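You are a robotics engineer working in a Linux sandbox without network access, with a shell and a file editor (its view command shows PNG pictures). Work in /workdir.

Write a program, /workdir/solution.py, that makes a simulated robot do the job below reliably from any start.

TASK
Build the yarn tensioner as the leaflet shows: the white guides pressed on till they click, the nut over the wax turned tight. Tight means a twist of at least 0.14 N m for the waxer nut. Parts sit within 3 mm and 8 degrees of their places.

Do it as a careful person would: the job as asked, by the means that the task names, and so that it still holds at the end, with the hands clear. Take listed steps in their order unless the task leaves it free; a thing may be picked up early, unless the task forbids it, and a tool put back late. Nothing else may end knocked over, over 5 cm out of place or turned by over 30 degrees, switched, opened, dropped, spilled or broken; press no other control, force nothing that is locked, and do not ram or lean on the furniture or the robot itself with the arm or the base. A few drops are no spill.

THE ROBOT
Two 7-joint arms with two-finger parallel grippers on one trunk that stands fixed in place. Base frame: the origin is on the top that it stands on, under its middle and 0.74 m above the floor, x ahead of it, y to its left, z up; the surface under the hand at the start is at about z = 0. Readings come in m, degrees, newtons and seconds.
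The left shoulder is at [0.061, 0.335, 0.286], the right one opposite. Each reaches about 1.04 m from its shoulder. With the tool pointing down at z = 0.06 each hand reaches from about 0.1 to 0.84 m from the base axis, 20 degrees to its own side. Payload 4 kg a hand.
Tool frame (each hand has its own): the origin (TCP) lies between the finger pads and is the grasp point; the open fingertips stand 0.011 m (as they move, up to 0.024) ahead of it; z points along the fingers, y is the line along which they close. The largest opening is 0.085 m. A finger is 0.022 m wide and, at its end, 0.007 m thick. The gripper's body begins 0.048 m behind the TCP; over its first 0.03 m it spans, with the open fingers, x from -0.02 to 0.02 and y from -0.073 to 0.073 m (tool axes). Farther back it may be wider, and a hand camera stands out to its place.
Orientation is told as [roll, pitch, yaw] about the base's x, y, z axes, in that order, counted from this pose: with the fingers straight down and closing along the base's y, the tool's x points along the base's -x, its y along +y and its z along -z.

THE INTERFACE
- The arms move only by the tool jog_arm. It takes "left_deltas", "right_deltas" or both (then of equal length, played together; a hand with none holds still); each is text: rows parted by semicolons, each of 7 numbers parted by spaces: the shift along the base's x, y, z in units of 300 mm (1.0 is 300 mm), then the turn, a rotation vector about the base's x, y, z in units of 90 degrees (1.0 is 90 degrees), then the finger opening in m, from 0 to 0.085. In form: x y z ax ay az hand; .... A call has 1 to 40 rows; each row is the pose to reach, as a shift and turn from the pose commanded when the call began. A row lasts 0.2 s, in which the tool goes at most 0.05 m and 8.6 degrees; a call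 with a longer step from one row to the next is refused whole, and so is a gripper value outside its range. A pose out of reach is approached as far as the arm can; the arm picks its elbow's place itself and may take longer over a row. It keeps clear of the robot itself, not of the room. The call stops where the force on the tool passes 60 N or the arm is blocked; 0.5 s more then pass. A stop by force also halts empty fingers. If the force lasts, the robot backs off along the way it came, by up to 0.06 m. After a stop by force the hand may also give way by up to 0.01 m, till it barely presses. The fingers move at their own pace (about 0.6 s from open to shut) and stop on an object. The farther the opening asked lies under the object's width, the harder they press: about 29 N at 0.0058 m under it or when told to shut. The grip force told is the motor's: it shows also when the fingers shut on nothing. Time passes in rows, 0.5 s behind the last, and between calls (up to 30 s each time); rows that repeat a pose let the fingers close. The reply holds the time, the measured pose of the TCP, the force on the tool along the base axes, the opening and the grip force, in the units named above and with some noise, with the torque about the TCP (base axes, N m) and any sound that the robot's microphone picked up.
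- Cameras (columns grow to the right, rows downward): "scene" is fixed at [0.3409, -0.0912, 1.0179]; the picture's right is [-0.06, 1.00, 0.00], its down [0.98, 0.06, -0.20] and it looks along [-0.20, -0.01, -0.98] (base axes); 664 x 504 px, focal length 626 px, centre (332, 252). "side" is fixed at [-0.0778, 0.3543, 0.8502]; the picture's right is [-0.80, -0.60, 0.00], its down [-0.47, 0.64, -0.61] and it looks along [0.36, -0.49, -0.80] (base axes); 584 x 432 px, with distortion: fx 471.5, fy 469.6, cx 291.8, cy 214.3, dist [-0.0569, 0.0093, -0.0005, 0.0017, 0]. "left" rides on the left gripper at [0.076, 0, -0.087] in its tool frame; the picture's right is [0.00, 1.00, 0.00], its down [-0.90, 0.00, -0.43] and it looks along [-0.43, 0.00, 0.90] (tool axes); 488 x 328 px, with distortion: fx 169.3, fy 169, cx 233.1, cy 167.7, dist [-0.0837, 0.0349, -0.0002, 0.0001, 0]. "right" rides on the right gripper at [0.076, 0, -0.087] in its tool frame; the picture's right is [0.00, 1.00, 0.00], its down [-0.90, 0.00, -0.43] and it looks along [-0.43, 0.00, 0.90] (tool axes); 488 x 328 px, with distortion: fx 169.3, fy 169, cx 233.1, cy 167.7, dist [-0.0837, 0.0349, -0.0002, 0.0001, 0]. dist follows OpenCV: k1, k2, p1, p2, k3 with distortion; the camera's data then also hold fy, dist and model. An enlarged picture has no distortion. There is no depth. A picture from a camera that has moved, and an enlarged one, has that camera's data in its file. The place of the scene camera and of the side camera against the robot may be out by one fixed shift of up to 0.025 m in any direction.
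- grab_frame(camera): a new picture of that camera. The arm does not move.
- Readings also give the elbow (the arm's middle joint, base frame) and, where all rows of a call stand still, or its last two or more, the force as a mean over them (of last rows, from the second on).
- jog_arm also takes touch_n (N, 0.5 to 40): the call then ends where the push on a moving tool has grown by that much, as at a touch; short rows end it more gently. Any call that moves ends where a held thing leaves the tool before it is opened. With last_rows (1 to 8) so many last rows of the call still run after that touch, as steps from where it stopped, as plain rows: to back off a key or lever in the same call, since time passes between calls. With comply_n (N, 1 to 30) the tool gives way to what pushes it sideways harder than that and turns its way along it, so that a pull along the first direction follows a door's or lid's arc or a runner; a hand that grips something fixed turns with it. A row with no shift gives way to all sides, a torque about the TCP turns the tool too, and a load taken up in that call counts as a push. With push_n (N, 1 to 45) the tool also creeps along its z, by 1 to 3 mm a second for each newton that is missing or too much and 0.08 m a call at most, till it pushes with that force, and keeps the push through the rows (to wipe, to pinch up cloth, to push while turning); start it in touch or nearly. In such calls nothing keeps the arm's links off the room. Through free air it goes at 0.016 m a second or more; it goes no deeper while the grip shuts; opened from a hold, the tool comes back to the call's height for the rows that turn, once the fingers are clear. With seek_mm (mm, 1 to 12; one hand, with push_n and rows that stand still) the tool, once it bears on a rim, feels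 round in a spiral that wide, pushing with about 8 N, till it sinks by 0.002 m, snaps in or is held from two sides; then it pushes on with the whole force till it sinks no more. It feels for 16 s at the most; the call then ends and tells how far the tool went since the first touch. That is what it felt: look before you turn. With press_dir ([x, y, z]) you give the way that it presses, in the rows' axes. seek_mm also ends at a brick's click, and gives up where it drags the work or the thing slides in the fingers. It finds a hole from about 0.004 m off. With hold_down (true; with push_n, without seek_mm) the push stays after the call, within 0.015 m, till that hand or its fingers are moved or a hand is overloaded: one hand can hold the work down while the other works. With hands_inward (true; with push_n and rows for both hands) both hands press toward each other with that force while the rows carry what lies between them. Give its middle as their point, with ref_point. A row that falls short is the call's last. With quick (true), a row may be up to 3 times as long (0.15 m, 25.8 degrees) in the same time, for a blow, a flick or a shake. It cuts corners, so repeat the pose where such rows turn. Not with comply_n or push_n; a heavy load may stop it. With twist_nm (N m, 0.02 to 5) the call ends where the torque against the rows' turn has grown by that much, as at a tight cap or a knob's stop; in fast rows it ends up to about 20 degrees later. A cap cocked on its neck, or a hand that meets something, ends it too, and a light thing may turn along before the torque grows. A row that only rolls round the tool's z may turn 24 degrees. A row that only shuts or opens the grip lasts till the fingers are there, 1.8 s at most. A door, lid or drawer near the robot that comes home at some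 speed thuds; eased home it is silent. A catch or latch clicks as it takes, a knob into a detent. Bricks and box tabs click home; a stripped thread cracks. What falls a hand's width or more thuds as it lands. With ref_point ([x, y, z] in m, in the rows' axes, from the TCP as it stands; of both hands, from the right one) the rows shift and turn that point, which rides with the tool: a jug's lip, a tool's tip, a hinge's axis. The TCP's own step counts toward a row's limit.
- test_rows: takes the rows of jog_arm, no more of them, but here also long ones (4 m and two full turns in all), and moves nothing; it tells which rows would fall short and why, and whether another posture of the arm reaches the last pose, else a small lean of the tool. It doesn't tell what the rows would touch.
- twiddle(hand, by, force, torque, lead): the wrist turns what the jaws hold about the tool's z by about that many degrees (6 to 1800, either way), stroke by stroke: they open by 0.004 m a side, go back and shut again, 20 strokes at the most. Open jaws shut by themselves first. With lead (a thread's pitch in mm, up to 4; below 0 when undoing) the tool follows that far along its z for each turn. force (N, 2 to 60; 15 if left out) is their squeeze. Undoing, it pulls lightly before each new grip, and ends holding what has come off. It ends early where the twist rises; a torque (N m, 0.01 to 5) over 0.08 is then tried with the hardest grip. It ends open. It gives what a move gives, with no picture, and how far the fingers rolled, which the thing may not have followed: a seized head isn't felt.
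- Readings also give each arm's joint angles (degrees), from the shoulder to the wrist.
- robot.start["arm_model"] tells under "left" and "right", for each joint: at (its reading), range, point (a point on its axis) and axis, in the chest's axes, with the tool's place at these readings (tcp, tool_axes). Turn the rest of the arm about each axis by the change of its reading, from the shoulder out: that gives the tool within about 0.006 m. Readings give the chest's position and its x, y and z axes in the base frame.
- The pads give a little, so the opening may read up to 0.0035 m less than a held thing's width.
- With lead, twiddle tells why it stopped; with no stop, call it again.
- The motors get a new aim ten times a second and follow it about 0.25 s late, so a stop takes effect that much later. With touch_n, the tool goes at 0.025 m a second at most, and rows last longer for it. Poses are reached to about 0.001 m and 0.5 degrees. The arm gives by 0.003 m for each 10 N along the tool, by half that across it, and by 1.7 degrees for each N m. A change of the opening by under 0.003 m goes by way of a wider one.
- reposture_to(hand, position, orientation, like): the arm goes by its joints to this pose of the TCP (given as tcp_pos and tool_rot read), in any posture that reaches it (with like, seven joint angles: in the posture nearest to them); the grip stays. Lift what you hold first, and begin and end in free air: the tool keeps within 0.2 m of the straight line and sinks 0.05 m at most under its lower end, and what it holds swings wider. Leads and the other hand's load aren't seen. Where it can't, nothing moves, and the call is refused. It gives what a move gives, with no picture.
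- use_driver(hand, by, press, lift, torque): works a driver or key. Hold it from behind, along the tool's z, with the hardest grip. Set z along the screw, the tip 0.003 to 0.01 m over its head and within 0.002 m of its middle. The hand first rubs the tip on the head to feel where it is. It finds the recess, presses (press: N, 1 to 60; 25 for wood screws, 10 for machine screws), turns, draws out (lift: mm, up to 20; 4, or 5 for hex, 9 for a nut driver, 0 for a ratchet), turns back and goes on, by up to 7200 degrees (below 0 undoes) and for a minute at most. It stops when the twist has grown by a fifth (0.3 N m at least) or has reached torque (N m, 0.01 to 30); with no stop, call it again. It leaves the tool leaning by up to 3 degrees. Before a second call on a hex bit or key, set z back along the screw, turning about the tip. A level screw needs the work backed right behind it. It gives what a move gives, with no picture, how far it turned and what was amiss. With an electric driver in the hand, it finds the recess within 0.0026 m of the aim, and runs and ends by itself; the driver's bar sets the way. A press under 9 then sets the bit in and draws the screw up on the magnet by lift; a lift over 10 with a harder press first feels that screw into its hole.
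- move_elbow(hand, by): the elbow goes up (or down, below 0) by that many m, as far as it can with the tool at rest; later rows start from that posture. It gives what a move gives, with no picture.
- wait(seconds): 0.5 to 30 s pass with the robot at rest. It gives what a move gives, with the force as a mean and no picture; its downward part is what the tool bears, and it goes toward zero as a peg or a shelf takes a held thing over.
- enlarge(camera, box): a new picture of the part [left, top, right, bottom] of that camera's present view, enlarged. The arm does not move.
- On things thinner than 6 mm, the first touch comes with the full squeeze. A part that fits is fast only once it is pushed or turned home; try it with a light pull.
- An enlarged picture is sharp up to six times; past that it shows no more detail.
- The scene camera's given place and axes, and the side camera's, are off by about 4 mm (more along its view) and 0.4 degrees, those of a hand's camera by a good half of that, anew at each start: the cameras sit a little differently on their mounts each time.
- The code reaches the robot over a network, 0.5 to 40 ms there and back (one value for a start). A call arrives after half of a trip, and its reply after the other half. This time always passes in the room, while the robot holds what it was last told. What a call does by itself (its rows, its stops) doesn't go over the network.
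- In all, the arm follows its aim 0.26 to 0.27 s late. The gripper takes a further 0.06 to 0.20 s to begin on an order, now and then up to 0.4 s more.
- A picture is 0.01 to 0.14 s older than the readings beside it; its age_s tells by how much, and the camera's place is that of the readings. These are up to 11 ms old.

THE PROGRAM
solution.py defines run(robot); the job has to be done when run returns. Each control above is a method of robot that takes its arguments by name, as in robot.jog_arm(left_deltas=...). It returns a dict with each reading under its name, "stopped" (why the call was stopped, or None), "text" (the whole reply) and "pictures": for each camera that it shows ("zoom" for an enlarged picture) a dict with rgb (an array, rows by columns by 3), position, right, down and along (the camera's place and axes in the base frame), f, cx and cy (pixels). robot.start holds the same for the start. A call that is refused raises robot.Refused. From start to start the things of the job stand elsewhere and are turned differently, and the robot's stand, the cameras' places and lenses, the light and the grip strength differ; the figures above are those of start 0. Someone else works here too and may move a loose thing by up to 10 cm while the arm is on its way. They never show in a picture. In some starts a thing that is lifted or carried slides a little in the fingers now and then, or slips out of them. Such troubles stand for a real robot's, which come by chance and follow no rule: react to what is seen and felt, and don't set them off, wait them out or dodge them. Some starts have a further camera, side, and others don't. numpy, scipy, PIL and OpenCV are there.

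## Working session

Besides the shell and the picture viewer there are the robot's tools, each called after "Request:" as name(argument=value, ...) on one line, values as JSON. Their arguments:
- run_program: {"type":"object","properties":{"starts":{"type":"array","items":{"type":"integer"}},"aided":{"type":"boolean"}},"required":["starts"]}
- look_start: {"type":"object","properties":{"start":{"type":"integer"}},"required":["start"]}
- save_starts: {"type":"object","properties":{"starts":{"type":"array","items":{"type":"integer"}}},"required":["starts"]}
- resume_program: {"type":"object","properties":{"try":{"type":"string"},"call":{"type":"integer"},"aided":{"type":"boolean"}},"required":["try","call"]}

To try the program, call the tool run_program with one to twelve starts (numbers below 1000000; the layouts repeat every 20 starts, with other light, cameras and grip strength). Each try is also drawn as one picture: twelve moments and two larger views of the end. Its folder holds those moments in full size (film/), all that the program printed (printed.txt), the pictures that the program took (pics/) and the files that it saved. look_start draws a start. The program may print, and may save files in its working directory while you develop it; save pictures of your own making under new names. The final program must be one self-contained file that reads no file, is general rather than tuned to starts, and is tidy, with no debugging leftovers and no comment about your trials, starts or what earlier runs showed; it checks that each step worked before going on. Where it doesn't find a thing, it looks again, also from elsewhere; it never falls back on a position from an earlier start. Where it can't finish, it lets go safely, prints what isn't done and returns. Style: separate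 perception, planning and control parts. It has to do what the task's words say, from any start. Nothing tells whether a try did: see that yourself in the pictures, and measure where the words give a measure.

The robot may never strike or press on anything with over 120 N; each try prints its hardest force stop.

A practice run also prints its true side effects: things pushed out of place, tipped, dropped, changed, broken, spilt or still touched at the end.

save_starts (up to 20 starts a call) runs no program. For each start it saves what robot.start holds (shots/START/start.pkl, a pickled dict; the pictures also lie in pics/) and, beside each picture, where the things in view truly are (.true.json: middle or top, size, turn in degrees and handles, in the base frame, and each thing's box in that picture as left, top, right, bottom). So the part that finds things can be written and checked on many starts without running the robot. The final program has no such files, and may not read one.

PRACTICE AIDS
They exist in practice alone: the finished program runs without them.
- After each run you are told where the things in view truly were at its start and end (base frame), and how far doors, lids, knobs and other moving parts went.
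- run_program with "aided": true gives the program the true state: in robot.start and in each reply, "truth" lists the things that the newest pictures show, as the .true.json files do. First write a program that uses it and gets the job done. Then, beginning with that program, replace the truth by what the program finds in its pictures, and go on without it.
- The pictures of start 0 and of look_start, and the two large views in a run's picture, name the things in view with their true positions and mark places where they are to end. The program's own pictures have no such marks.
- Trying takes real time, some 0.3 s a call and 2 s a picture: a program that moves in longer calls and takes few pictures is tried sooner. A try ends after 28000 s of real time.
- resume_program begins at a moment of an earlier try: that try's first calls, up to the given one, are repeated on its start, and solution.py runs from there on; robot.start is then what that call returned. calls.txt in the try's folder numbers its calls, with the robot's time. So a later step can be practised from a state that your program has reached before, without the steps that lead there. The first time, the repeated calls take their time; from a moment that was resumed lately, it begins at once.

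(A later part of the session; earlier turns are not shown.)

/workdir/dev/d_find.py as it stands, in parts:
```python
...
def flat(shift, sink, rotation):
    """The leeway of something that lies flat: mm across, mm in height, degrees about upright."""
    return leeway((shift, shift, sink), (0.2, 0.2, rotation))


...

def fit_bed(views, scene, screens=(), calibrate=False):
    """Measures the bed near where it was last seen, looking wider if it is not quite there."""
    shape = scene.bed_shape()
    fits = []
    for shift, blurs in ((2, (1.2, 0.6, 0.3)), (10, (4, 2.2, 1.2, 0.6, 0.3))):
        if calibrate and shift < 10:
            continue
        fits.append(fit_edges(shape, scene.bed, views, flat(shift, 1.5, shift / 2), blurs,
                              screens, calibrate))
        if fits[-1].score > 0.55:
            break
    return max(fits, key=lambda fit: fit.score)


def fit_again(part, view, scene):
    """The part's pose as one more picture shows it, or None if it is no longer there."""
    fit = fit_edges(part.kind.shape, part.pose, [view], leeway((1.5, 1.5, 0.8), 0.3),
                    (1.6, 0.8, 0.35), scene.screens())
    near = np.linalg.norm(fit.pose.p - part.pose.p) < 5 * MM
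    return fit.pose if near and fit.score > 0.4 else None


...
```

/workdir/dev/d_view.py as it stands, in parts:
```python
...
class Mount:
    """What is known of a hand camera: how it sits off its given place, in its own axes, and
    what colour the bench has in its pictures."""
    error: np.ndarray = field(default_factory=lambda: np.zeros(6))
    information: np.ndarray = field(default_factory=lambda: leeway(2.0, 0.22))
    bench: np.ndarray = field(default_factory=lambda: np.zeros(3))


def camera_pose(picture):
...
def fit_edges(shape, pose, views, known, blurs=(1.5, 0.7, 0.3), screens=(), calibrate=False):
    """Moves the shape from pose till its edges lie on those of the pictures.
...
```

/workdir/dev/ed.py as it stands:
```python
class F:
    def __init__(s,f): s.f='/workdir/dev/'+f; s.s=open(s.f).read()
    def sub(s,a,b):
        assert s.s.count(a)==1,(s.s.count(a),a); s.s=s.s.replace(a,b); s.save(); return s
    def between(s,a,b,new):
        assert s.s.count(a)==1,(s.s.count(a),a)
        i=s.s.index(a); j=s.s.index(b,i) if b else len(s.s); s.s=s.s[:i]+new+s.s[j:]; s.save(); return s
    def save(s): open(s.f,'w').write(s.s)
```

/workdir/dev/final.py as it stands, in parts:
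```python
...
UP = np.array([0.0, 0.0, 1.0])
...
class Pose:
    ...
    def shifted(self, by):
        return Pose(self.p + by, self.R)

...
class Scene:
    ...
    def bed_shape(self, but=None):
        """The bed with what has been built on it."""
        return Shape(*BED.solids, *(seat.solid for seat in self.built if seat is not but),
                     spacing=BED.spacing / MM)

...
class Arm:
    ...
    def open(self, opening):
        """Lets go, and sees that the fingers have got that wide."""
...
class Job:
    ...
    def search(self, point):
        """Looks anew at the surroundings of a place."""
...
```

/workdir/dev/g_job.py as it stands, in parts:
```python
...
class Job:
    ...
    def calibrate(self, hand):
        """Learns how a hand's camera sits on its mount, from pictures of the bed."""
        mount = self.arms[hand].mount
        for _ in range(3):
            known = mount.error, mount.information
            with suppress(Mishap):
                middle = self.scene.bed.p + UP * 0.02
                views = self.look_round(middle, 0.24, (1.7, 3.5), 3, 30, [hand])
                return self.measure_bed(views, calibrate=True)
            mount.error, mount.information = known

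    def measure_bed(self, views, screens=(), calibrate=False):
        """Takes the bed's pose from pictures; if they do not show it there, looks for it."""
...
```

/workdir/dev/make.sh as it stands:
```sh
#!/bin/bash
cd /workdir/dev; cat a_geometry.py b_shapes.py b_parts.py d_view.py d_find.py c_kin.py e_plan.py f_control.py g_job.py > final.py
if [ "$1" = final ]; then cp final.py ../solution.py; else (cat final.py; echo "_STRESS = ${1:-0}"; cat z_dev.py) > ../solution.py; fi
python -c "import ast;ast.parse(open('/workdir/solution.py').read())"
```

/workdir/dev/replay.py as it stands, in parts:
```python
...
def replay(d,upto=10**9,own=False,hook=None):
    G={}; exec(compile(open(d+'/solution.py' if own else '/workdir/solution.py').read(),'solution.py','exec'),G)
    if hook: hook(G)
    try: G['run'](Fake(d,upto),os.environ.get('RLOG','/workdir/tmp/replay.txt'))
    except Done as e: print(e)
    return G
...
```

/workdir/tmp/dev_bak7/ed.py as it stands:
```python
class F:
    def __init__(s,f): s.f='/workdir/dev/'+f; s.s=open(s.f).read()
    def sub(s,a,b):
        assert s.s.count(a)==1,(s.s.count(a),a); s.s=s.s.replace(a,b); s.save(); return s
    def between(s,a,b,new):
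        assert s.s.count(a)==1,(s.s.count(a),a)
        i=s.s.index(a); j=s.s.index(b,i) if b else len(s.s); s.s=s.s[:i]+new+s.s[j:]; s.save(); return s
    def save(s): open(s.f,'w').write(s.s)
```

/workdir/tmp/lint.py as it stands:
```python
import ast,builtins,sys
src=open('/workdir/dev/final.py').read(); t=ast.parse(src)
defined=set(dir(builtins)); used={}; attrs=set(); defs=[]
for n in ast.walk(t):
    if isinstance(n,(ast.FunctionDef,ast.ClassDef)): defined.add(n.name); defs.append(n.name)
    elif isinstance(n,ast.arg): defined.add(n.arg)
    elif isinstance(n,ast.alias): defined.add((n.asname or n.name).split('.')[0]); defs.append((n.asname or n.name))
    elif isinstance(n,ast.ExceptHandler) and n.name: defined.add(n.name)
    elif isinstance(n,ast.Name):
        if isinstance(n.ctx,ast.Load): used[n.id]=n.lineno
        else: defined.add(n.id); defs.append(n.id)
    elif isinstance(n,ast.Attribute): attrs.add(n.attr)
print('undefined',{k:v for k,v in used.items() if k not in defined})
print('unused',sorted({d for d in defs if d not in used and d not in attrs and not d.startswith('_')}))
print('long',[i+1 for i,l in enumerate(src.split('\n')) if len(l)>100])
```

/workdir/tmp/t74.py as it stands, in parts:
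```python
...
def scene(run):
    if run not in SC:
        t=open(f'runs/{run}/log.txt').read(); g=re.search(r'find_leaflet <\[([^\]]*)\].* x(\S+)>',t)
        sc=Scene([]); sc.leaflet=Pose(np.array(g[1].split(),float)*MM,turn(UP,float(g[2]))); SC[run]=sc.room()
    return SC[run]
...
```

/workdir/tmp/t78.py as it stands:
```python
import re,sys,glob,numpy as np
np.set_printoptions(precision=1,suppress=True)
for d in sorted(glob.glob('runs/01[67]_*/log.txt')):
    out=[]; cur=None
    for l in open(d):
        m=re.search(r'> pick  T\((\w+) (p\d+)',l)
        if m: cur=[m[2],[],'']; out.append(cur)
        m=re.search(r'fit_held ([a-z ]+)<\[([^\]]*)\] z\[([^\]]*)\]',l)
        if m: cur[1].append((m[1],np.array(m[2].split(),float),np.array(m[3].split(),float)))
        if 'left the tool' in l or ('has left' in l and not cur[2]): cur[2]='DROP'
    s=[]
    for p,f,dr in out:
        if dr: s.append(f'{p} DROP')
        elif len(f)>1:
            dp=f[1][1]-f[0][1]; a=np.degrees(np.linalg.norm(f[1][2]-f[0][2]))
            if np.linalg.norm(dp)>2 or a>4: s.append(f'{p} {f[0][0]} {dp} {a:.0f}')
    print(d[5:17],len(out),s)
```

```bash
cd /workdir; cat > tmp/t83.py <<'EOF'
import re,glob,sys
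for d in sys.argv[1:]:
    L=open(f'runs/{d}/log.txt').read().split('\n'); i=next(i for i,l in enumerate(L) if 'lower False' in l)
    a=max(j for j in range(i) if '> pick' in L[j]); b=next(j for j in range(i,len(L)) if '> check' in L[j])
    print('==',d)
    for l in L[a:b+3]:
        if re.search('> pick|fit_again|fit_held|fit_bed|> lower|touch_n.: [594]|find_on',l):
            l=re.sub(r'stopped in row (\d+).*now',r'STOP\1',l); l=re.sub(r'the porcelain guide on the [a-z ]*|porcelain guide|jog_arm| +(?= )|M \[.*?\]','',l); print(l[:150])
EOF
python tmp/t83.py 016_start142 016_start147 017_start159 018_start164 018_start169
```

```text
== 016_start142
 248.7 #129 > pick T(right p0 g<[ 0. 0. 16.9] z[ 0. 0. -1.] x-15.0> o34 goal<[156.4 -1.8 55.1] z[-0. 0. -1.] x127.6> c0.8)
 252.8 #131 = fit_again <[325.4 75.4 18.3] z[0. 0. 1.] x-0.0> 
 255.3 #134 .  {'touch_n': 4} [325.9 75.3 35.2] F [-0.5, 0.8, -0.5]  R [-0.2, -0.1, 165.1] w 0.0335 0.0 
 261.4 #138 = fit_held <[ 0.2 0. 16.8] z[ 0.01 -0. -1. ] x0.1>c0.77 
 268.3 #141 = fit_bed fit<[232. -98.4 -0.3] z[0. 0. 1.] x127.7>s0.57 
 269.9 #143 = fit_held <[-0. -0.5 15.7] z[ 0.01 -0. -1. ] x0.1>c0.64 
 269.9 #144 = fit_bed fit<[232.2 -98.8 -0.4] z[-0. 0. 1.] x127.6>s0.50 
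 269.9 #144 > lower <[158.1 -1.8 52.9] z[-0.01 0.01 -1. ] x127.7> 0.0000
 271.5 #146 .  {'touch_n': 5} [157.8 -1. 66. ] F [-0.5, 0.2, 0.2]  R [-0.1, 0.6, -52.2] w 0.0179 20.7 STOP9 l 
 276.5 #149 = fit_held <[ 0.1 -0.1 15.9] z[ 0.01 -0. -1. ] x0.1>c0.65 
 276.5 #150 = fit_bed fit<[232.1 -98.6 -0.8] z[-0. 0.01 1. ] x127.5>s0.58 
 276.5 #150 > lower <[157.9 -1.6 52.5] z[-0.01 0. -1. ] x127.7> 0.0000
 278.0 #152 .  {'touch_n': 5} [157.2 -1.3 66.2] F [-0.5, 2.4, 0.3]  R [-0.3, 0.4, -52.2] w 0.0179 21.2 STOP9 l 
 282.9 #155 = fit_held <[ 0.1 -0.2 15.5] z[ 0.01 -0. -1. ] x0.1>c0.65 
 282.9 #156 = fit_bed fit<[232.3 -99.1 -0.6] z[-0. 0.01 1. ] x127.5>s0.58 
 282.9 #156 > lower <[159.3 -3.5 52. ] z[-0.01 0. -1. ] x127.7> 0.0000
 284.4 #158 .  {'touch_n': 5} [159.1 -4.1 69.1] F [0.1, -1.2, -0.1]  R [-0.4, 0.3, -52.2] w 0.0179 20.9 STOP6 l 
 288.5 #161 = fit_held <[ 0.2 -0. 16. ] z[ 0.01 -0. -1. ] x0.1>c0.65 
 288.5 #162 = fit_bed fit<[232.2 -98.9 -0.7] z[-0. 0.01 1. ] x127.4>s0.55 
 288.5 #162 > lower <[156.8 -0.1 52.2] z[-0. -0. -1.] x127.8> 0.0000
 290.0 #164 .  {'touch_n': 5} [156.8 0. 61.4] F [0.4, -0.7, 0.1]  R [0.0, -0.1, -52.7] w 0.0179 20.7 
 292.7 #165 .  {'touch_n': 9} [157. -0.6 55.1] F [-0.3, 1.2, -3.5]  R [0.0, -0.1, -52.7] w 0.0179 21.2 STOP9 l snap 
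 303.6 #173 = fit_bed fit<[232.5 -99.1 -0.7] z[-0. 0.01 1. ] x127.9>s0.55 
 303.6 #173 = find_on_post <[157.3 -1.7 37.4] z[0. 0.01 1. ] x127.9>c0.72 
== 016_start147
 177.6 #103 > pick T(left p0 g<[ 0. 0. 16.9] z[ 0. 0. -1.] x-45.0> o34 goal<[ 112.8 -189. 53.4] z[-0. 0. -1.] x173.0> c2.3)
 190.2 #106 = fit_again <[ 428. -291.8 17.2] z[-0. 0. 1.] x0.0> 
 192.8 #109 .  {'touch_n': 4} [ 428.7 -292. 35.3] F [0.1, 0.0, 0.2]  R [0.0, 0.2, 135.1] w 0.0345 0.2 
 199.3 #113 = fit_held <[-0.5 -1.8 18.1] z[ 0. -0. -1.] x0.1>c0.69 
 212.6 #117 = fit_bed fit<[ 236.6 -202.6 -0.9] z[-0. 0. 1.] x172.7>s0.55 
 214.1 #119 = fit_held <[-1.8 0.6 15.6] z[ 0.02 -0. -1. ] x0.1>c0.57 
 214.1 #120 = fit_bed fit<[ 237. -202.7 -0.7] z[-0. 0. 1.] x172.8>s0.53 
 214.1 #120 > lower <[ 114. -187.7 52.5] z[-0.01 -0. -1. ] x173.1> 0.0000
 216.1 #122 .  {'touch_n': 5} [ 113.1 -187.6 64.9] F [-2.6, 0.3, -0.6]  R [0.0, 1.0, -6.8] w 0.0177 21.7 STOP10 l 
 221.5 #125 = fit_held <[-1.9 0.5 15.8] z[ 0.01 -0.01 -1. ] x0.1>c0.64 
 221.5 #126 = fit_bed fit<[ 236.4 -203. -0.1] z[-0. 0. 1.] x172.6>s0.63 
 221.5 #126 > lower <[ 113.4 -187.5 53.1] z[-0.01 -0.01 -1. ] x173.2> 0.0000
 223.0 #128 .  {'touch_n': 5} [ 112.7 -187.6 66. ] F [-3.1, 1.1, 0.3]  R [-0.1, 0.5, -6.7] w 0.0177 21.9 STOP11 l 
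 229.2 #131 = fit_held <[-1.8 0.2 15.3] z[ 0.01 -0.01 -1. ] x0.1>c0.58 
 229.2 #132 = fit_bed fit<[ 237.2 -203.2 -0.7] z[-0.01 0. 1. ] x172.7>s0.61 
 229.2 #132 > lower <[ 116.1 -187.6 52. ] z[-0.01 -0.01 -1. ] x173.2> 0.0000
 230.8 #134 .  {'touch_n': 5} [ 116.1 -187.9 69.2] F [0.4, -0.1, 1.4]  R [-0.6, 0.4, -6.7] w 0.0177 21.6 STOP6 li 
 235.0 #137 = fit_held <[-1.7 0.7 16.1] z[ 0.01 -0.01 -1. ] x0.1>c0.59 
 235.0 #138 = fit_bed fit<[ 236.8 -202.9 -0.4] z[-0.01 0. 1. ] x172.6>s0.63 
 235.0 #138 > lower <[ 111.8 -187.3 52.8] z[-0. -0.01 -1. ] x173.2> 0.0000
 236.6 #140 .  {'touch_n': 5} [ 112.2 -187.1 62.2] F [0.5, -1.1, 0.4]  R [-0.3, 0.3, -7.2] w 0.0177 21.2 
 239.3 #141 .  {'touch_n': 9} [ 112.2 -187.4 55.3] F [-0.2, 0.1, -0.3]  R [-0.3, 0.3, -7.2] w 0.0177 21.4 STOP13 l snap 
 263.4 #151 = fit_bed fit<[ 234.3 -203. -2. ] z[-0. -0. 1.] x173.1>s0.58 
 263.4 #151 = find_on_post <[ 112.7 -188. 36.4] z[-0. -0. 1.] x173.1>c0.77 
== 017_start159
 134.7 #74 > pick T(right p22 g<[ 1.9 -1.9 9.8] z[-0.26 0.26 -0.93] x-45.0> o34 goal<[ 55.4 -126.4 46.9] z[-0.28 -0.25 -0.93] x41.7> c2.4)
 139.2 #76 = fit_again <[ 254.3 -366.2 26.1] z[0. 0. 1.] x-0.0> 
 141.8 #79 .  {'touch_n': 4} [ 255.8 -368.6 35.2] F [0.0, -0.4, -0.6]  R [0.2, -22.0, 135.0] w 0.0345 0.0 
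 148.7 #83 = fit_held <[ 1. -0.2 9.3] z[-0.35 0. -0.94] x0.1>c0.53 
 155.3 #86 = fit_bed fit<[ 175.8 -135. -2. ] z[-0. 0. 1.] x-2.9>s0.67 
 157.0 #88 = fit_held <[ 2. -0.4 9.3] z[-0.32 -0. -0.95] x0.1>c0.63 
 157.0 #89 = fit_bed fit<[ 175.6 -134.5 -1.4] z[0. 0. 1.] x-3.2>s0.66 
 157.0 #89 > lower <[ 55.7 -126.9 46.2] z[-0.18 -0.27 -0.94] x56.8> 0.0000
 158.5 #91 .  {'touch_n': 5} [ 55.7 -127.2 57.1] F [-0.2, -0.2, -0.3]  R [0.0, -19.1, -123.2] w 0.0178 40.9 STOP11 
 164.3 #94 = fit_held <[ 2.4 -0.2 8.7] z[-0.3 -0. -0.95] x0.1>c0.65 
 164.3 #95 = fit_bed fit<[ 175.6 -134.4 -1.3] z[0. 0. 1.] x-3.2>s0.65 
 164.3 #95 > lower <[ 55.3 -127.3 46. ] z[-0.17 -0.26 -0.95] x56.9> 0.0000
 165.8 #97 .  {'touch_n': 5} [ 55.4 -127.5 55.2] F [-0.3, 0.7, -0.5]  R [0.0, -17.9, -123.2] w 0.0178 40.9 
 168.5 #98 .  {'touch_n': 9} [ 55.5 -126.9 46.7] F [0.7, 1.1, 0.4]  R [-0.1, -18.8, -123.1] w 0.0178 40.7 STOP13 snap 
 183.3 #106 = fit_bed fit<[ 174.9 -134.7 -2. ] z[0. 0. 1.] x-3.1>s0.64 
 183.3 #106 = find_on_post <[ 54.5 -127.9 37. ] z[ 0.02 -0. 1. ] x-3.1>c0.62 
== 018_start164
 183.5 #107 > pick T(right p22 g<[ 2.7 0.7 10.5] z[-0.36 -0.1 -0.93] x15.0> o34 goal<[ 317.7 -207.7 47.7] z[-0.27 0.26 -0.93] x-44.9> c2.4)
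 186.4 #109 = fit_again <[ 242.9 -369.6 24.8] z[ 0. -0. 1.] x-0.0> 
 189.1 #112 .  {'touch_n': 4} [ 245.5 -368.9 34.5] F [0.3, 0.9, 0.5]  R [-0.1, -22.1, -165.0] w 0.0345 0.1 
 195.4 #116 = fit_held <[ 1.6 -0.2 10.7] z[-0.32 0. -0.95] x-0.0>c0.58 
 198.3 #118 = fit_bed fit<[313.9 -80.6 -4.5] z[ 0. -0. 1.] x-90.0>s0.55 
 199.9 #120 = fit_held <[ 1.7 -0. 11.2] z[-0.3 -0. -0.95] x-0.0>c0.64 
 199.9 #121 = fit_bed fit<[313.7 -80.5 -4.6] z[ 0. -0. 1.] x-90.1>s0.52 
 199.9 #121 > lower <[ 314.8 -203.9 44.3] z[-0.22 0.21 -0.95] x-44.9> 0.0000
 201.6 #123 .  {'touch_n': 5} [ 315.7 -204.5 57.3] F [0.6, -0.1, 0.5]  R [0.1, -17.8, 135.1] w 0.018 20.9 STOP8 l 
 206.6 #126 = fit_held <[ 1.8 -0.1 11.1] z[-0.3 -0. -0.96] x-0.0>c0.64 
 206.6 #127 = fit_bed fit<[313.6 -80.6 -4.1] z[ 0. -0.01 1. ] x-90.0>s0.53 
 206.6 #127 > lower <[ 314.8 -204.1 44.4] z[-0.21 0.21 -0.95] x-44.8> 0.0000
 208.2 #129 .  {'touch_n': 5} [ 315.5 -204.8 54.9] F [2.2, -0.2, 1.0]  R [-0.2, -17.2, 135.1] w 0.018 20.6 
 210.9 #130 .  {'touch_n': 9} [ 315.9 -205.1 46.8] F [3.0, -1.0, 0.2]  R [-0.1, -17.5, 135.0] w 0.018 21.0 STOP11 snap 
 220.9 #138 = fit_bed fit<[313.5 -80. -4.8] z[ 0. -0.01 1. ] x-90.2>s0.49 
 220.9 #138 = find_on_post <[ 313.4 -202.7 33.6] z[-0.01 0.01 1. ] x-90.2>c0.59 
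== 018_start169
 136.1 #78 > pick T(left p0 g<[ 0. 0. 16.9] z[ 0. 0. -1.] x-75.0> o34 goal<[296. 110.9 52.7] z[ 0. -0. -1.] x-89.8> c1.1)
 146.0 #82 = fit_again <[ 430.2 -134.6 19.2] z[ 0. -0. 1.] x0.0> 
 148.7 #85 .  {'touch_n': 4} [ 430.3 -134.5 35.3] F [-0.9, -0.6, 0.3]  R [0.0, 0.1, 104.9] w 0.0342 0.0 
 155.1 #89 = fit_held <[-0.5 -1.8 17.3] z[ 0.02 -0. -1. ] x-0.1>c0.70 
 158.6 #91 = fit_bed fit<[296.4 -10. -3.2] z[-0. 0. 1.] x-89.9>s0.74 
 160.2 #93 = fit_held <[-1.1 -2. 17.5] z[ 0.02 -0. -1. ] x-0.1>c0.63 
 160.2 #94 = fit_bed fit<[296.4 -9.9 -3.3] z[-0. -0. 1.] x-90.0>s0.72 
 160.2 #94 > lower <[294.4 110.5 52.4] z[ 0. -0.02 -1. ] x-89.9> 0.0000
 161.7 #96 .  {'touch_n': 5} [294.4 109.7 66.1] F [-1.4, -3.4, -0.6]  R [-0.5, 1.7, 90.1] w 0.018 25.9 STOP9 li 
 166.8 #99 = fit_held <[-1.4 -1.1 18.1] z[ 0.02 0. -1. ] x-0.1>c0.64 
 166.8 #100 = fit_bed fit<[296.2 -9.8 -3.4] z[ 0. -0. 1.] x-90.0>s0.71 
 166.8 #100 > lower <[295.2 110. 53. ] z[-0. -0.02 -1. ] x-89.9> 0.0000
 168.3 #102 .  {'touch_n': 5} [294.6 109.2 61.6] F [0.3, -2.2, 0.2]  R [0.1, 1.2, 90.1] w 0.018 25.9 
 170.8 #103 .  {'touch_n': 9} [295.1 109. 55.7] F [0.8, -1.6, 0.4]  R [0.2, 0.9, 90.1] w 0.018 26.0 STOP8 li snap 
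 180.4 #111 = fit_bed fit<[296.7 -9.1 -3.1] z[ 0. -0. 1.] x-89.8>s0.60 
 180.4 #111 = find_on_post <[296.5 111.5 36.3] z[0. 0. 1.] x-89.8>c0.74 
```

```bash
cd /workdir; sed -i 's/01\[67\]/01[678]/' tmp/t78.py; python tmp/t78.py | grep -v "\[\]$" | cut -c1-330; cat > tmp/t84.py <<'EOF'
import re,glob,numpy as np
np.set_printoptions(precision=1,suppress=True,linewidth=200)
for d in sorted(glob.glob('runs/01[678]_*/log.txt')):
    H=[];out=[]
    for l in open(d):
        m=re.search(r'> pick  T\((\w+) (p\d+) g<\[([^\]]*)',l)
        if m: H=[];p=m[2];g=np.array(m[3].split(),float)
        m=re.search(r'fit_held porcelain guide<\[([^\]]*)\] z\[([^\]]*)\]',l)
        if m: H.append(np.r_[np.array(m[1].split(),float)[[0,2]],np.degrees(np.arcsin(-float(m[2].split()[0])))])
        m=re.search(r'> lower  the porc.*<\[([^\]]*)\].* x(\S+)>',l)
        if m and len(H)==2: home=np.array(m[1].split(),float); yaw=np.radians(float(m[2]))
        m=re.search(r"touch_n.: 9} \[([^\]]*)\].*snap",l)
        if m and len(H)>1:
            e=np.array(m[1].split(),float)-home
            out.append(f'{p} {H[0]} d{H[1]-H[0]} ez{e[2]:.1f}')
    print(d[14:17],' | '.join(out))
EOF
python tmp/t84.py
```

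```text
016_start140 11 ['p45 porcelain guide [-0.4  2.8 -0.3] 1']
016_start142 12 ['p22 steel disc [0.6 2.4 0.2] 0', 'p0 brass cup [ 0.7 -2.   0.2] 0', 'p0 wax roll [-0.2 -2.5  0. ] 0']
016_start144 11 ['p0 steel disc [ 0.3  3.  -0.1] 0', 'p0 brass cup [-1.1  3.3 -0.4] 1', 'p0 blue weight [ 1.6 -2.   0.6] 0']
016_start146 11 ['p0 steel disc [-1.2  1.3 -1. ] 1', 'p0 red weight [-0.7  2.9 -0.2] 1']
016_start147 11 ['p0 porcelain guide [-1.3  2.4 -2.5] 1', 'p0 red weight [-1.9  1.5 -0.7] 1']
016_start149 13 ['p32 porcelain guide [-1.7  0.  -1.5] 1', 'p0 blue weight [ 1.2 -0.9  2.1] 0']
016_start151 13 ['p0 porcelain guide [0.7 0.1 2.9] 1', 'p22 steel disc [ 2.  -1.3 -0.1] 1', 'p0 steel disc [-0.4  2.7 -0.3] 1', 'p0 brass cup [-0.8 -2.6  2.1] 1', 'p0 DROP', 'p0 wax roll [-0.9 -2.8  0.2] 0', 'p32 wax cover [1.3 1.3 1.5] 2', 'p0 DROP']
016_start153 11 ['p0 red weight [-1.8  1.4 -0.3] 0']
016_start154 12 ['p0 wax roll [-0.1  0.7  4.9] 1']
016_start156 13 ['p0 steel disc [0.7 2.3 0.5] 1', 'p0 brass cup [-1.   3.5 -0.2] 1', 'p12 red weight [0.9 3.  0.4] 1', 'p0 wax cover [-0.6 -2.5 -0.4] 0']
016_start157 15 ['p12 porcelain guide [ 1.6 -1.6  0.5] 0', 'p32 DROP', 'p0 blue weight [-1.6 -0.5 -1.1] 1', 'p0 DROP', 'p0 wax cover [-0.2  0.3 -3.1] 0', 'p0 waxer nut [ 0.2  2.2 -0.2] 0']
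016_start158 16 ['p32 porcelain guide [-2.1  2.4 -2.2] 2', 'p0 DROP', 'p0 DROP', 'p0 DROP', 'p0 brass cup [ 0.2  4.2 -0.2] 1', 'p0 blue weight [-1.9  2.3 -0.5] 1', 'p0 wax cover [-1.6  2.6 -1. ] 0']
017_start143 11 ['p0 porcelain guide [2.1 0.3 0.5] 1', 'p0 steel disc [2.2 0.4 0.6] 1', 'p0 steel disc [2.2 1.4 0.4] 1', 'p0 brass cup [2.4 0.8 0.3] 1', 'p0 brass cup [2.  0.9 0.6] 2', 'p0 red weight [1.2 2.8 0.5] 1']
017_start148 11 ['p0 steel disc [0.  2.6 0.1] 1', 'p0 brass cup [ 0.8 -2.1  0.5] 0', 'p0 brass cup [1.5 2.9 0.6] 0', 'p0 wax roll [-0.1 -2.9 -0.1] 1']
017_start150 11 ['p0 steel disc [ 0.8 -2.5  0.7] 0', 'p12 steel disc [ 1.1 -2.7  0.1] 1', 'p22 brass cup [1.6 0.1 2.2] 3', 'p0 brass cup [ 1.5 -2.2  0.4] 2', 'p12 red weight [ 0.4 -2.2  0.6] 1']
017_start155 11 ['p0 brass cup [0.7 2.3 0.6] 1', 'p0 red weight [-1.1  3.1 -0.4] 1']
017_start159 12 ['p0 red weight [-1.6 -0.9 -0.9] 0']
017_start162 12 ['p0 red weight [-0.8  2.6 -0.2] 0', 'p0 wax roll [-1.6  1.5 -0.1] 1']
017_start177 19 ['p60 porcelain guide [ 1.9 -1.4  1.5] 1', 'p12 porcelain guide [1.2 1.9 0.1] 1', 'p0 DROP', 'p120 DROP', 'p120 DROP', 'p120 DROP', 'p32 DROP', 'p0 DROP', 'p0 waxer nut [-1.2  2.9 -0.4] 1']
017_start178 14 ['p32 porcelain guide [ 0.2 -2.4  0.2] 1', 'p0 DROP', 'p0 DROP', 'p0 red weight [-0.4 -2.3  0.9] 1', 'p0 wax cover [ 0.4 -2.3  0.4] 0']
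018_start148 13 ['p0 steel disc [-0.1  2.8  0.4] 1', 'p0 brass cup [1.2 2.1 0.7] 1']
018_start160 13 ['p0 blue weight [-1.1  1.7  0. ] 0']
018_start163 11 ['p0 porcelain guide [ 1.7 -0.9  0.7] 1', 'p0 steel disc [ 1.6 -1.2  0.1] 0', 'p0 steel disc [2.4 0.  0.6] 1']
018_start164 11 ['p12 red weight [1.5 1.9 0.2] 1']
018_start169 15 ['p32 porcelain guide [-0.7  2.9 -0.4] 1', 'p0 DROP']
018_start173 12 ['p0 steel disc [ 0.1 -2.1 -0.8] 0', 'p0 red weight [1.4 2.1 0.7] 1']
018_start176 12 ['p0 steel disc [ 0.7  2.6 -0.5] 1', 'p0 brass cup [-1.6  3.2  2.4] 1', 'p12 red weight [ 0.5  2.9 -0.5] 1', 'p0 DROP', 'p0 wax cover [ 0.4 -2.7  0.2] 0']
018_start197 11 ['p60 porcelain guide [3.2 2.  0.7] 1', 'p22 porcelain guide [1.5 2.6 0.5] 1', 'p0 steel disc [2.4 0.1 0.3] 1', 'p0 red weight [-1.9 -0.7 -1.3] 1', 'p0 blue weight [-2.6 -0.3 -0.9] 1', 'p0 wax roll [2.3 0.7 0.4] 0', 'p0 waxer nut [-2.3  0.5 -0.9] 1']
018_start198 12 ['p32 porcelain guide [-1.7  2.  -1.5] 1', 'p0 red weight [-1.6  1.4  2.3] 1', 'p0 blue weight [-1.2  1.7 -0.3] 0', 'p0 wax cover [-1.6  1.5 -0.1] 0']
018_start200 14 ['p45 porcelain guide [2.4 1.1 0.4] 1', 'p0 DROP']
140 p0 [-0.2 15.5 -0. ] d[0.2 0.  0. ] ez0.4 | p45 [-6.7 18.3 44.4] d[-0.4 -0.3 -1.6] ez0.0
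142 p0 [ 0.8 16.7 -0.6] d[ 0.2 -0.2  0. ] ez1.7 | p0 [ 0.2 16.8 -0.6] d[-0.2 -1.1  0. ] ez2.2
144 p0 [-0.1 18.1 -0. ] d[ 0.  -1.2 -0.6] ez2.2 | p22 [ 1.3 11.5 19.9] d[ 0.6 -0.1 -1.8] ez2.2
146 p0 [-0.3 17.4 -0.6] d[ 0.2 -0.2  0.6] ez1.1 | p22 [ 1.7 10.1 18.7] d[ 0.4 -0.1 -0.6] ez0.5
147 p0 [-0.1 15.7 -0. ] d[0.1 0.  0. ] ez-0.1 | p0 [-0.5 18.1 -0. ] d[-1.3 -2.5 -1.1] ez2.8
149 p0 [ 0.1 16.9 -0.6] d[0.3 0.6 0. ] ez0.2 | p32 [-3.5 20.  30.7] d[-1.7 -1.5 -1.3] ez0.7
151 p0 [ 0.9 17.1 -0.6] d[ 0.7  2.9 -0.6] ez1.8 | p22 [ 1.8 11.3 18.7] d[ 0.1 -0.5 -1.2] ez1.7
153 p0 [-0.1 17.2 -0.6] d[ 0.6 -0.4  0. ] ez0.9 | p32 [ 1.1 16.2 28. ] d[ 0.2  0.3 -0.6] ez1.0
154 p0 [-0.  16.8 -0.6] d[-1.  -1.3 -0.6] ez2.2 | p0 [ 0.3 21.1 -0.6] d[ 0.1 -0.6  0.6] ez2.0
156 p0 [-0.2 17.1 -0.6] d[1.1 0.  0.6] ez1.7 | p22 [-1.1 18.8 19.9] d[ 0.4 -0.4  0. ] ez1.0
157 p0 [ 0.3 15.5 -0. ] d[-0.4 -0.9  0. ] ez1.3 | p12 [-5.7 16.4  9.2] d[1.6 0.5 0. ] ez1.0
158 p32 [-4.5 20.6 30. ] d[-2.1 -2.2 -1.3] ez0.5 | p0 [ 0.3 16.1 -0.6] d[ 0.  -0.4  0. ] ez2.3
141 p12 [-1.3 15.9  9.8] d[1.1 0.9 0. ] ez-0.5 | p32 [ 1.3 17.4 28.7] d[-0.3 -0.2 -1.3] ez2.4
143 p0 [-0.1 17.  -0.6] d[2.1 0.5 0.6] ez0.3 | p12 [-0.8 17.6 10.4] d[0.1 0.1 0. ] ez1.1
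145 p0 [ 0.5 16.8 -0.6] d[ 0.  -0.2  0. ] ez0.9 | p0 [ 0.3 17.3 -0. ] d[ 0.2 -0.5 -0.6] ez2.3
148 p22 [ 1.7  9.9 19.9] d[ 0.4 -0.6 -1.2] ez0.9 | p12 [-1.  16.6  9.8] d[ 0.5 -0.9 -0.6] ez7.2
150 p32 [  3.3  19.9 -32. ] d[-0.1  0.3 -0.7] ez-0.3 | p12 [-1.  17.1  9.8] d[ 0.3 -0.2  0. ] ez0.9
152 p0 [ 0.6 16.1 -0.6] d[0.4 0.4 0. ] ez0.3 | p0 [ 1.1 16.5 -0.6] d[ 0.3 -0.1  0. ] ez2.4
155 p0 [ 0.3 18.  -0.6] d[0.1 0.4 0.6] ez-0.1 | p12 [-0.6 14.9  9.2] d[ 0.4 -0.5  0. ] ez1.6
159 p22 [ 1.   9.3 20.5] d[ 1.   0.  -1.8] ez0.5 | p0 [ 0.4 16.  -0.6] d[ 0.1 -0.2  0. ] ez2.2
160 p0 [ 0.2 16.5 -0. ] d[ 0.  -0.1 -0.6] ez0.8 | p45 [ -0.4  25.  -46.1] d[0.  0.7 0. ] ez1.4
162 p0 [ 0.7 16.8 -0.6] d[ 0.1 -0.4  0. ] ez3.0 | p60 [ 6.9 25.7 59.3] d[-0.4 -0.2 -2.2] ez0.1
177 p60 [ -1.2  22.5 -60.5] d[1.9 1.5 0. ] ez1.4 | p12 [-5.1 18.  10.4] d[ 1.2  0.1 -0.6] ez-0.6
178 p32 [-4.8 20.5 31.3] d[ 0.2  0.2 -1.3] ez-0.1 | p0 [ 1.  17.1 -0.6] d[ 0.1 -0.1  0. ] ez2.3
148 p22 [ 1.2  9.9 19.3] d[ 0.5 -0.1 -0.6] ez1.1 | p0 [ 0.9 15.7 -0.6] d[0.1 0.2 0. ] ez2.8
160 p0 [ 0.1 16.2 -0.6] d[-0.2 -0.3  0. ] ez1.2 | p45 [ -0.   24.5 -46.1] d[0.1 0.8 0. ] ez1.4
163 p0 [-0.  15.7 -0. ] d[1.7 0.7 0.6] ez0.5 | p12 [-1.1 16.1 10.4] d[ 0.3 -0.1 -0.6] ez0.6
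164 p0 [ 0.2 16.4 -0.6] d[ 0.2 -0.9  0. ] ez1.5 | p22 [ 1.6 10.7 18.7] d[ 0.1  0.5 -1.2] ez2.5
169 p0 [-0.5 17.3 -1.1] d[-0.6  0.2  0. ] ez3.3 | p32 [-4.8 19.4 31.3] d[-0.7 -0.4  1.4] ez0.1
173 p0 [ 0.2 16.6 -0. ] d[0.1 0.  0. ] ez0.2 | p22 [ 1.  10.7 19.9] d[ 0.2 -0.4 -0.6] ez0.7
174 p0 [-0.2 16.6 -0. ] d[-0.7 -0.8 -1.1] ez3.0 | p12 [-1.3 16.7 10.4] d[ 0.7 -1.  -0.6] ez1.3
176 p0 [-0.5 17.1 -0. ] d[0.1 0.  0.6] ez0.3 | p22 [-1.8 18.7 19.3] d[1.2 0.4 0.6] ez1.0
182 p0 [ 0.2 16.7 -0. ] d[ 0.5 -0.8  0. ] ez1.3 | p0 [ 0.5 16.4 -0. ] d[ 0.2 -0.5  0. ] ez2.3
197 p60 [ -0.4  21.  -60.5] d[3.2 0.7 0. ] ez1.2 | p22 [-1.8 18.7 20.5] d[1.5 0.5 0. ] ez0.4
198 p32 [-3.5 19.7 29.3] d[-1.7 -1.5 -0.7] ez0.6 | p0 [ 0.2 16.1 -0. ] d[ 0.1 -0.2  0. ] ez1.9
200 p0 [-0.3 15.8 -0.6] d[ 0.1 -0.2  0. ] ez1.1 | p45 [ -0.2  24.7 -45.2] d[ 2.4  0.4 -0.8] ez1.3
```

```bash
cd /workdir; python - <<'EOF'
import sys; sys.path.insert(0,'dev')
from ed import F
F('d_view.py').sub('''    what colour the bench has in its pictures."""''','''    what colour and height the bench has in its pictures."""''').sub('''    bench: np.ndarray = field(default_factory=lambda: np.zeros(3))
''','''    bench: np.ndarray = field(default_factory=lambda: np.zeros(3))
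    level: float = None
''')
F('d_find.py').between('def fit_bed(','def fit_again','''def fit_bed(views, scene, screens=(), calibrate=False):
    """Measures the bed near where it was last seen, looking wider if it is not quite there.

    Its height is hard to see from one side, so it is held near what the calibration gave."""
    shape, level, fits = scene.bed_shape(), views[0].mount.level, []
    last, sink = scene.bed, 1.5
    if level is not None:
        last, sink = last.shifted(UP * (level - last.p[2])), SINK
    for shift, blurs in ((2, (1.2, 0.6, 0.3)), (10, (4, 2.2, 1.2, 0.6, 0.3))):
        if calibrate and shift < 10:
            continue
        fits.append(fit_edges(shape, last, views, flat(shift, sink, shift / 2), blurs, screens,
                              calibrate))
        if fits[-1].score > 0.55:
            break
    return max(fits, key=lambda fit: fit.score)


''')
F('g_job.py').sub('''                return self.measure_bed(views, calibrate=True)
''','''                self.measure_bed(views, calibrate=True)
                mount.level = self.scene.bed.p[2]
                return
''')
EOF
dev/make.sh; cat > tmp/t85.py <<'EOF'
import sys,os; sys.path.insert(0,'dev')
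from replay import replay
run,upto,sink=sys.argv[1],int(sys.argv[2]),float(sys.argv[3])
os.environ['RLOG']=f'/workdir/tmp/r_{sink}.txt'
def hook(G): G['SINK']=sink
replay('runs/'+run,upto,hook=hook)
EOF
for s in 0.3 0.1; do python tmp/t85.py 018_start148 153 $s & done; wait; for s in 0.3 0.1; do echo $s; grep "fit_bed\|> lower" tmp/r_$s.txt | cut -c1-150; done
```

```text
built 1 real 32 cpu 32
end
built 1 real 32 cpu 32
end
0.3
  71.5 #56    = fit_bed fit<[218.4 -75.3  -0.5] z[-0.  0.  1.] x60.5>s0.69 
  98.1 #70    = fit_bed fit<[217.  -74.    0.9] z[-0.  0.  1.] x60.5>s0.67 
 157.7 #88     = fit_bed fit<[218.3 -75.1  -0.6] z[-0. -0.  1.] x60.6>s0.70 
 159.3 #91     = fit_bed fit<[218.5 -75.   -0.7] z[-0.  0.  1.] x60.5>s0.68 
 159.3 #91     > lower  the porcelain guide on the pin by the outer post <[ 159.6 -179.    47.2] z[-0.16 -0.28 -0.95] x60.5> 0.0000
 174.2 #102    = fit_bed fit<[218.3 -75.3  -0.5] z[0. 0. 1.] x60.5>s0.64 
 202.9 #118    = fit_bed fit<[217.7 -75.7  -0.6] z[0. 0. 1.] x60.6>s0.51 
 204.5 #121    = fit_bed fit<[217.9 -76.1  -0.7] z[0.   0.01 1.  ] x60.6>s0.46 
 204.5 #121    > lower  the porcelain guide on the pin by the waxer <[279.6  33.1  51.1] z[-0.08 -0.15 -0.99] x60.4> 0.0000
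 210.0 #127    = fit_bed fit<[218.3 -75.6  -0.4] z[0.   0.01 1.  ] x60.7>s0.54 
 210.0 #127    > lower  the porcelain guide on the pin by the waxer <[279.7  33.4  51. ] z[-0.08 -0.15 -0.99] x60.4> 0.0000
 215.4 #133    = fit_bed fit<[217.9 -75.5  -0.5] z[0.   0.01 1.  ] x60.5>s0.53 
 215.4 #133    > lower  the porcelain guide on the pin by the waxer <[278.5  31.4  51. ] z[-0.08 -0.14 -0.99] x60.4> 0.0000
 220.8 #139    = fit_bed fit<[218.5 -75.6  -0.4] z[0.   0.01 1.  ] x60.6>s0.53 
 220.8 #139    > lower  the porcelain guide on the pin by the waxer <[280.6  35.   51.1] z[-0.08 -0.14 -0.99] x60.4> 0.0000
 226.6 #145    = fit_bed fit<[218.2 -75.6  -0.5] z[0.   0.01 1.  ] x60.5>s0.53 
 226.6 #145    > lower  the porcelain guide on the pin by the waxer <[281.5  32.   51. ] z[-0.08 -0.14 -0.99] x60.5> 0.0000
 232.0 #151    = fit_bed fit<[218.3 -75.8  -0.4] z[0.   0.01 1.  ] x60.6>s0.55 
 232.0 #151    > lower  the porcelain guide on the pin by the waxer <[277.7  34.   51.1] z[-0.08 -0.14 -0.99] x60.5> 0.0000
0.1
  71.5 #56    = fit_bed fit<[218.4 -75.3  -0.5] z[-0.  0.  1.] x60.5>s0.69 
  98.1 #70    = fit_bed fit<[217.  -74.    0.9] z[-0.  0.  1.] x60.5>s0.67 
 157.7 #88     = fit_bed fit<[218.3 -75.1  -0.5] z[-0. -0.  1.] x60.6>s0.70 
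 159.3 #91     = fit_bed fit<[218.5 -74.9  -0.5] z[-0. -0.  1.] x60.6>s0.68 
 159.3 #91     > lower  the porcelain guide on the pin by the outer post <[ 159.6 -179.    47.2] z[-0.16 -0.28 -0.95] x60.5> 0.0000
 174.2 #102    = fit_bed fit<[218.3 -75.3  -0.5] z[0. 0. 1.] x60.5>s0.64 
 202.9 #118    = fit_bed fit<[217.8 -75.6  -0.5] z[0. 0. 1.] x60.6>s0.52 
 204.5 #121    = fit_bed fit<[218.  -75.9  -0.5] z[0.   0.01 1.  ] x60.6>s0.45 
 204.5 #121    > lower  the porcelain guide on the pin by the waxer <[279.7  33.2  51.4] z[-0.08 -0.15 -0.99] x60.4> 0.0000
 210.0 #127    = fit_bed fit<[218.3 -75.5  -0.5] z[0.   0.01 1.  ] x60.6>s0.53 
 210.0 #127    > lower  the porcelain guide on the pin by the waxer <[279.7  33.4  51.1] z[-0.08 -0.14 -0.99] x60.4> 0.0000
 215.4 #133    = fit_bed fit<[217.8 -75.3  -0.5] z[0. 0. 1.] x60.5>s0.53 
 215.4 #133    > lower  the porcelain guide on the pin by the waxer <[278.6  31.4  51.1] z[-0.08 -0.14 -0.99] x60.4> 0.0000
 220.8 #139    = fit_bed fit<[218.5 -75.5  -0.5] z[0. 0. 1.] x60.6>s0.53 
 220.8 #139    > lower  the porcelain guide on the pin by the waxer <[280.7  35.1  51.2] z[-0.08 -0.14 -0.99] x60.4> 0.0000
 226.6 #145    = fit_bed fit<[218.3 -75.3  -0.5] z[0. 0. 1.] x60.5>s0.53 
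 226.6 #145    > lower  the porcelain guide on the pin by the waxer <[281.5  32.1  51.3] z[-0.08 -0.14 -0.99] x60.5> 0.0000
 232.0 #151    = fit_bed fit<[218.3 -75.6  -0.5] z[0.   0.01 1.  ] x60.6>s0.55 
 232.0 #151    > lower  the porcelain guide on the pin by the waxer <[277.7  34.1  51.3] z[-0.08 -0.14 -0.99] x60.5> 0.0000
```

```bash
cd /workdir; python - <<'EOF'
import sys; sys.path.insert(0,'dev')
from ed import F
F('d_find.py').sub('), SINK\n','), 0.3\n')
EOF
dev/make.sh; python tmp/lint.py; grep -H "fit_bed" runs/01[678]_*/log.txt | sed 's/runs\///; s/\/log.txt//' | awk '{s=$NF; sub(/.*>s/,"",s); print s, $1,$2,$3}' | sort -n | head -12; echo; grep -H "fit_held" runs/01[678]_*/log.txt | sed 's/runs\///; s/\/log.txt//' | awk '{s=$NF; sub(/.*>c/,"",s); print s, $1,$2,$3,$6,$7}' | sort -n | head -12; echo; grep -H "find_on_post <" runs/01[678]_*/log.txt | sed 's/runs\///; s/\/log.txt//' | awk '{s=$NF; sub(/.*>c/,"",s); print s, $1,$2,$3,$8}' | sort -n | head -12; echo;  grep -H "= look_closely [a-z]" runs/01[678]_*/log.txt | sed 's/runs\///; s/\/log.txt//' | awk '{s=$NF; sub(/.*>c/,"",s); print s, $1,$2,$3,$6,$7}' | sort -n | head -12
```

```text
undefined {}
unused []
long []
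0.47 018_start182: 623.2 #378
0.48 017_start152: 200.4 #125
0.48 017_start152:1063.6 #588 =
0.48 018_start164: 574.6 #366
0.48 018_start164: 576.3 #369
0.48 018_start200: 844.4 #468
0.49 017_start148: 199.8 #121
0.49 017_start152: 702.7 #416
0.49 018_start164: 220.9 #138
0.50 016_start140: 910.6 #484
0.50 016_start142: 269.9 #144
0.50 016_start154: 210.2 #129

0.50 016_start156: 213.2 #117 porcelain guide<[-1.1
0.52 017_start143: 198.4 #121 porcelain guide<[-0.7
0.52 018_start173: 212.3 #125 porcelain guide<[
0.53 017_start159: 148.7 #83 porcelain guide<[
0.56 016_start153: 196.5 #112 porcelain guide<[
0.56 018_start182: 275.7 #150 porcelain guide<[
0.57 016_start147: 214.1 #119 porcelain guide<[-1.8
0.57 016_start157: 159.1 #86 porcelain guide<[
0.57 018_start163: 154.7 #90 porcelain guide<[
0.57 018_start173: 219.8 #129 porcelain guide<[
0.58 016_start147: 229.2 #131 porcelain guide<[-1.8
0.58 017_start148: 155.3 #90 porcelain guide<[2.1


(3s) 016_start140: 562.3 #328 wax roll<[
(3s) 017_start148: 543.9 #340 wax roll<[
(3s) 017_start152: 434.3 #249 steel disc<[186.8
(3s) 017_start152: 678.3 #401 wax roll<[
(3s) 017_start160: 712.6 #396 wax roll<[
(3s) 018_start148: 634.8 #408 wax roll<[
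(3s) 018_start160: 274.9 #141 porcelain guide<[274.1
(3s) 018_start160: 682.6 #386 wax roll<[
(3s) 018_start173: 313.5 #183 steel disc<[336.2
(3s) 018_start200: 269.1 #140 porcelain guide<[272.7
(3s) 018_start200: 808.4 #444 wax roll<[
(4s) 016_start142: 195.1 #108 porcelain guide<[
```

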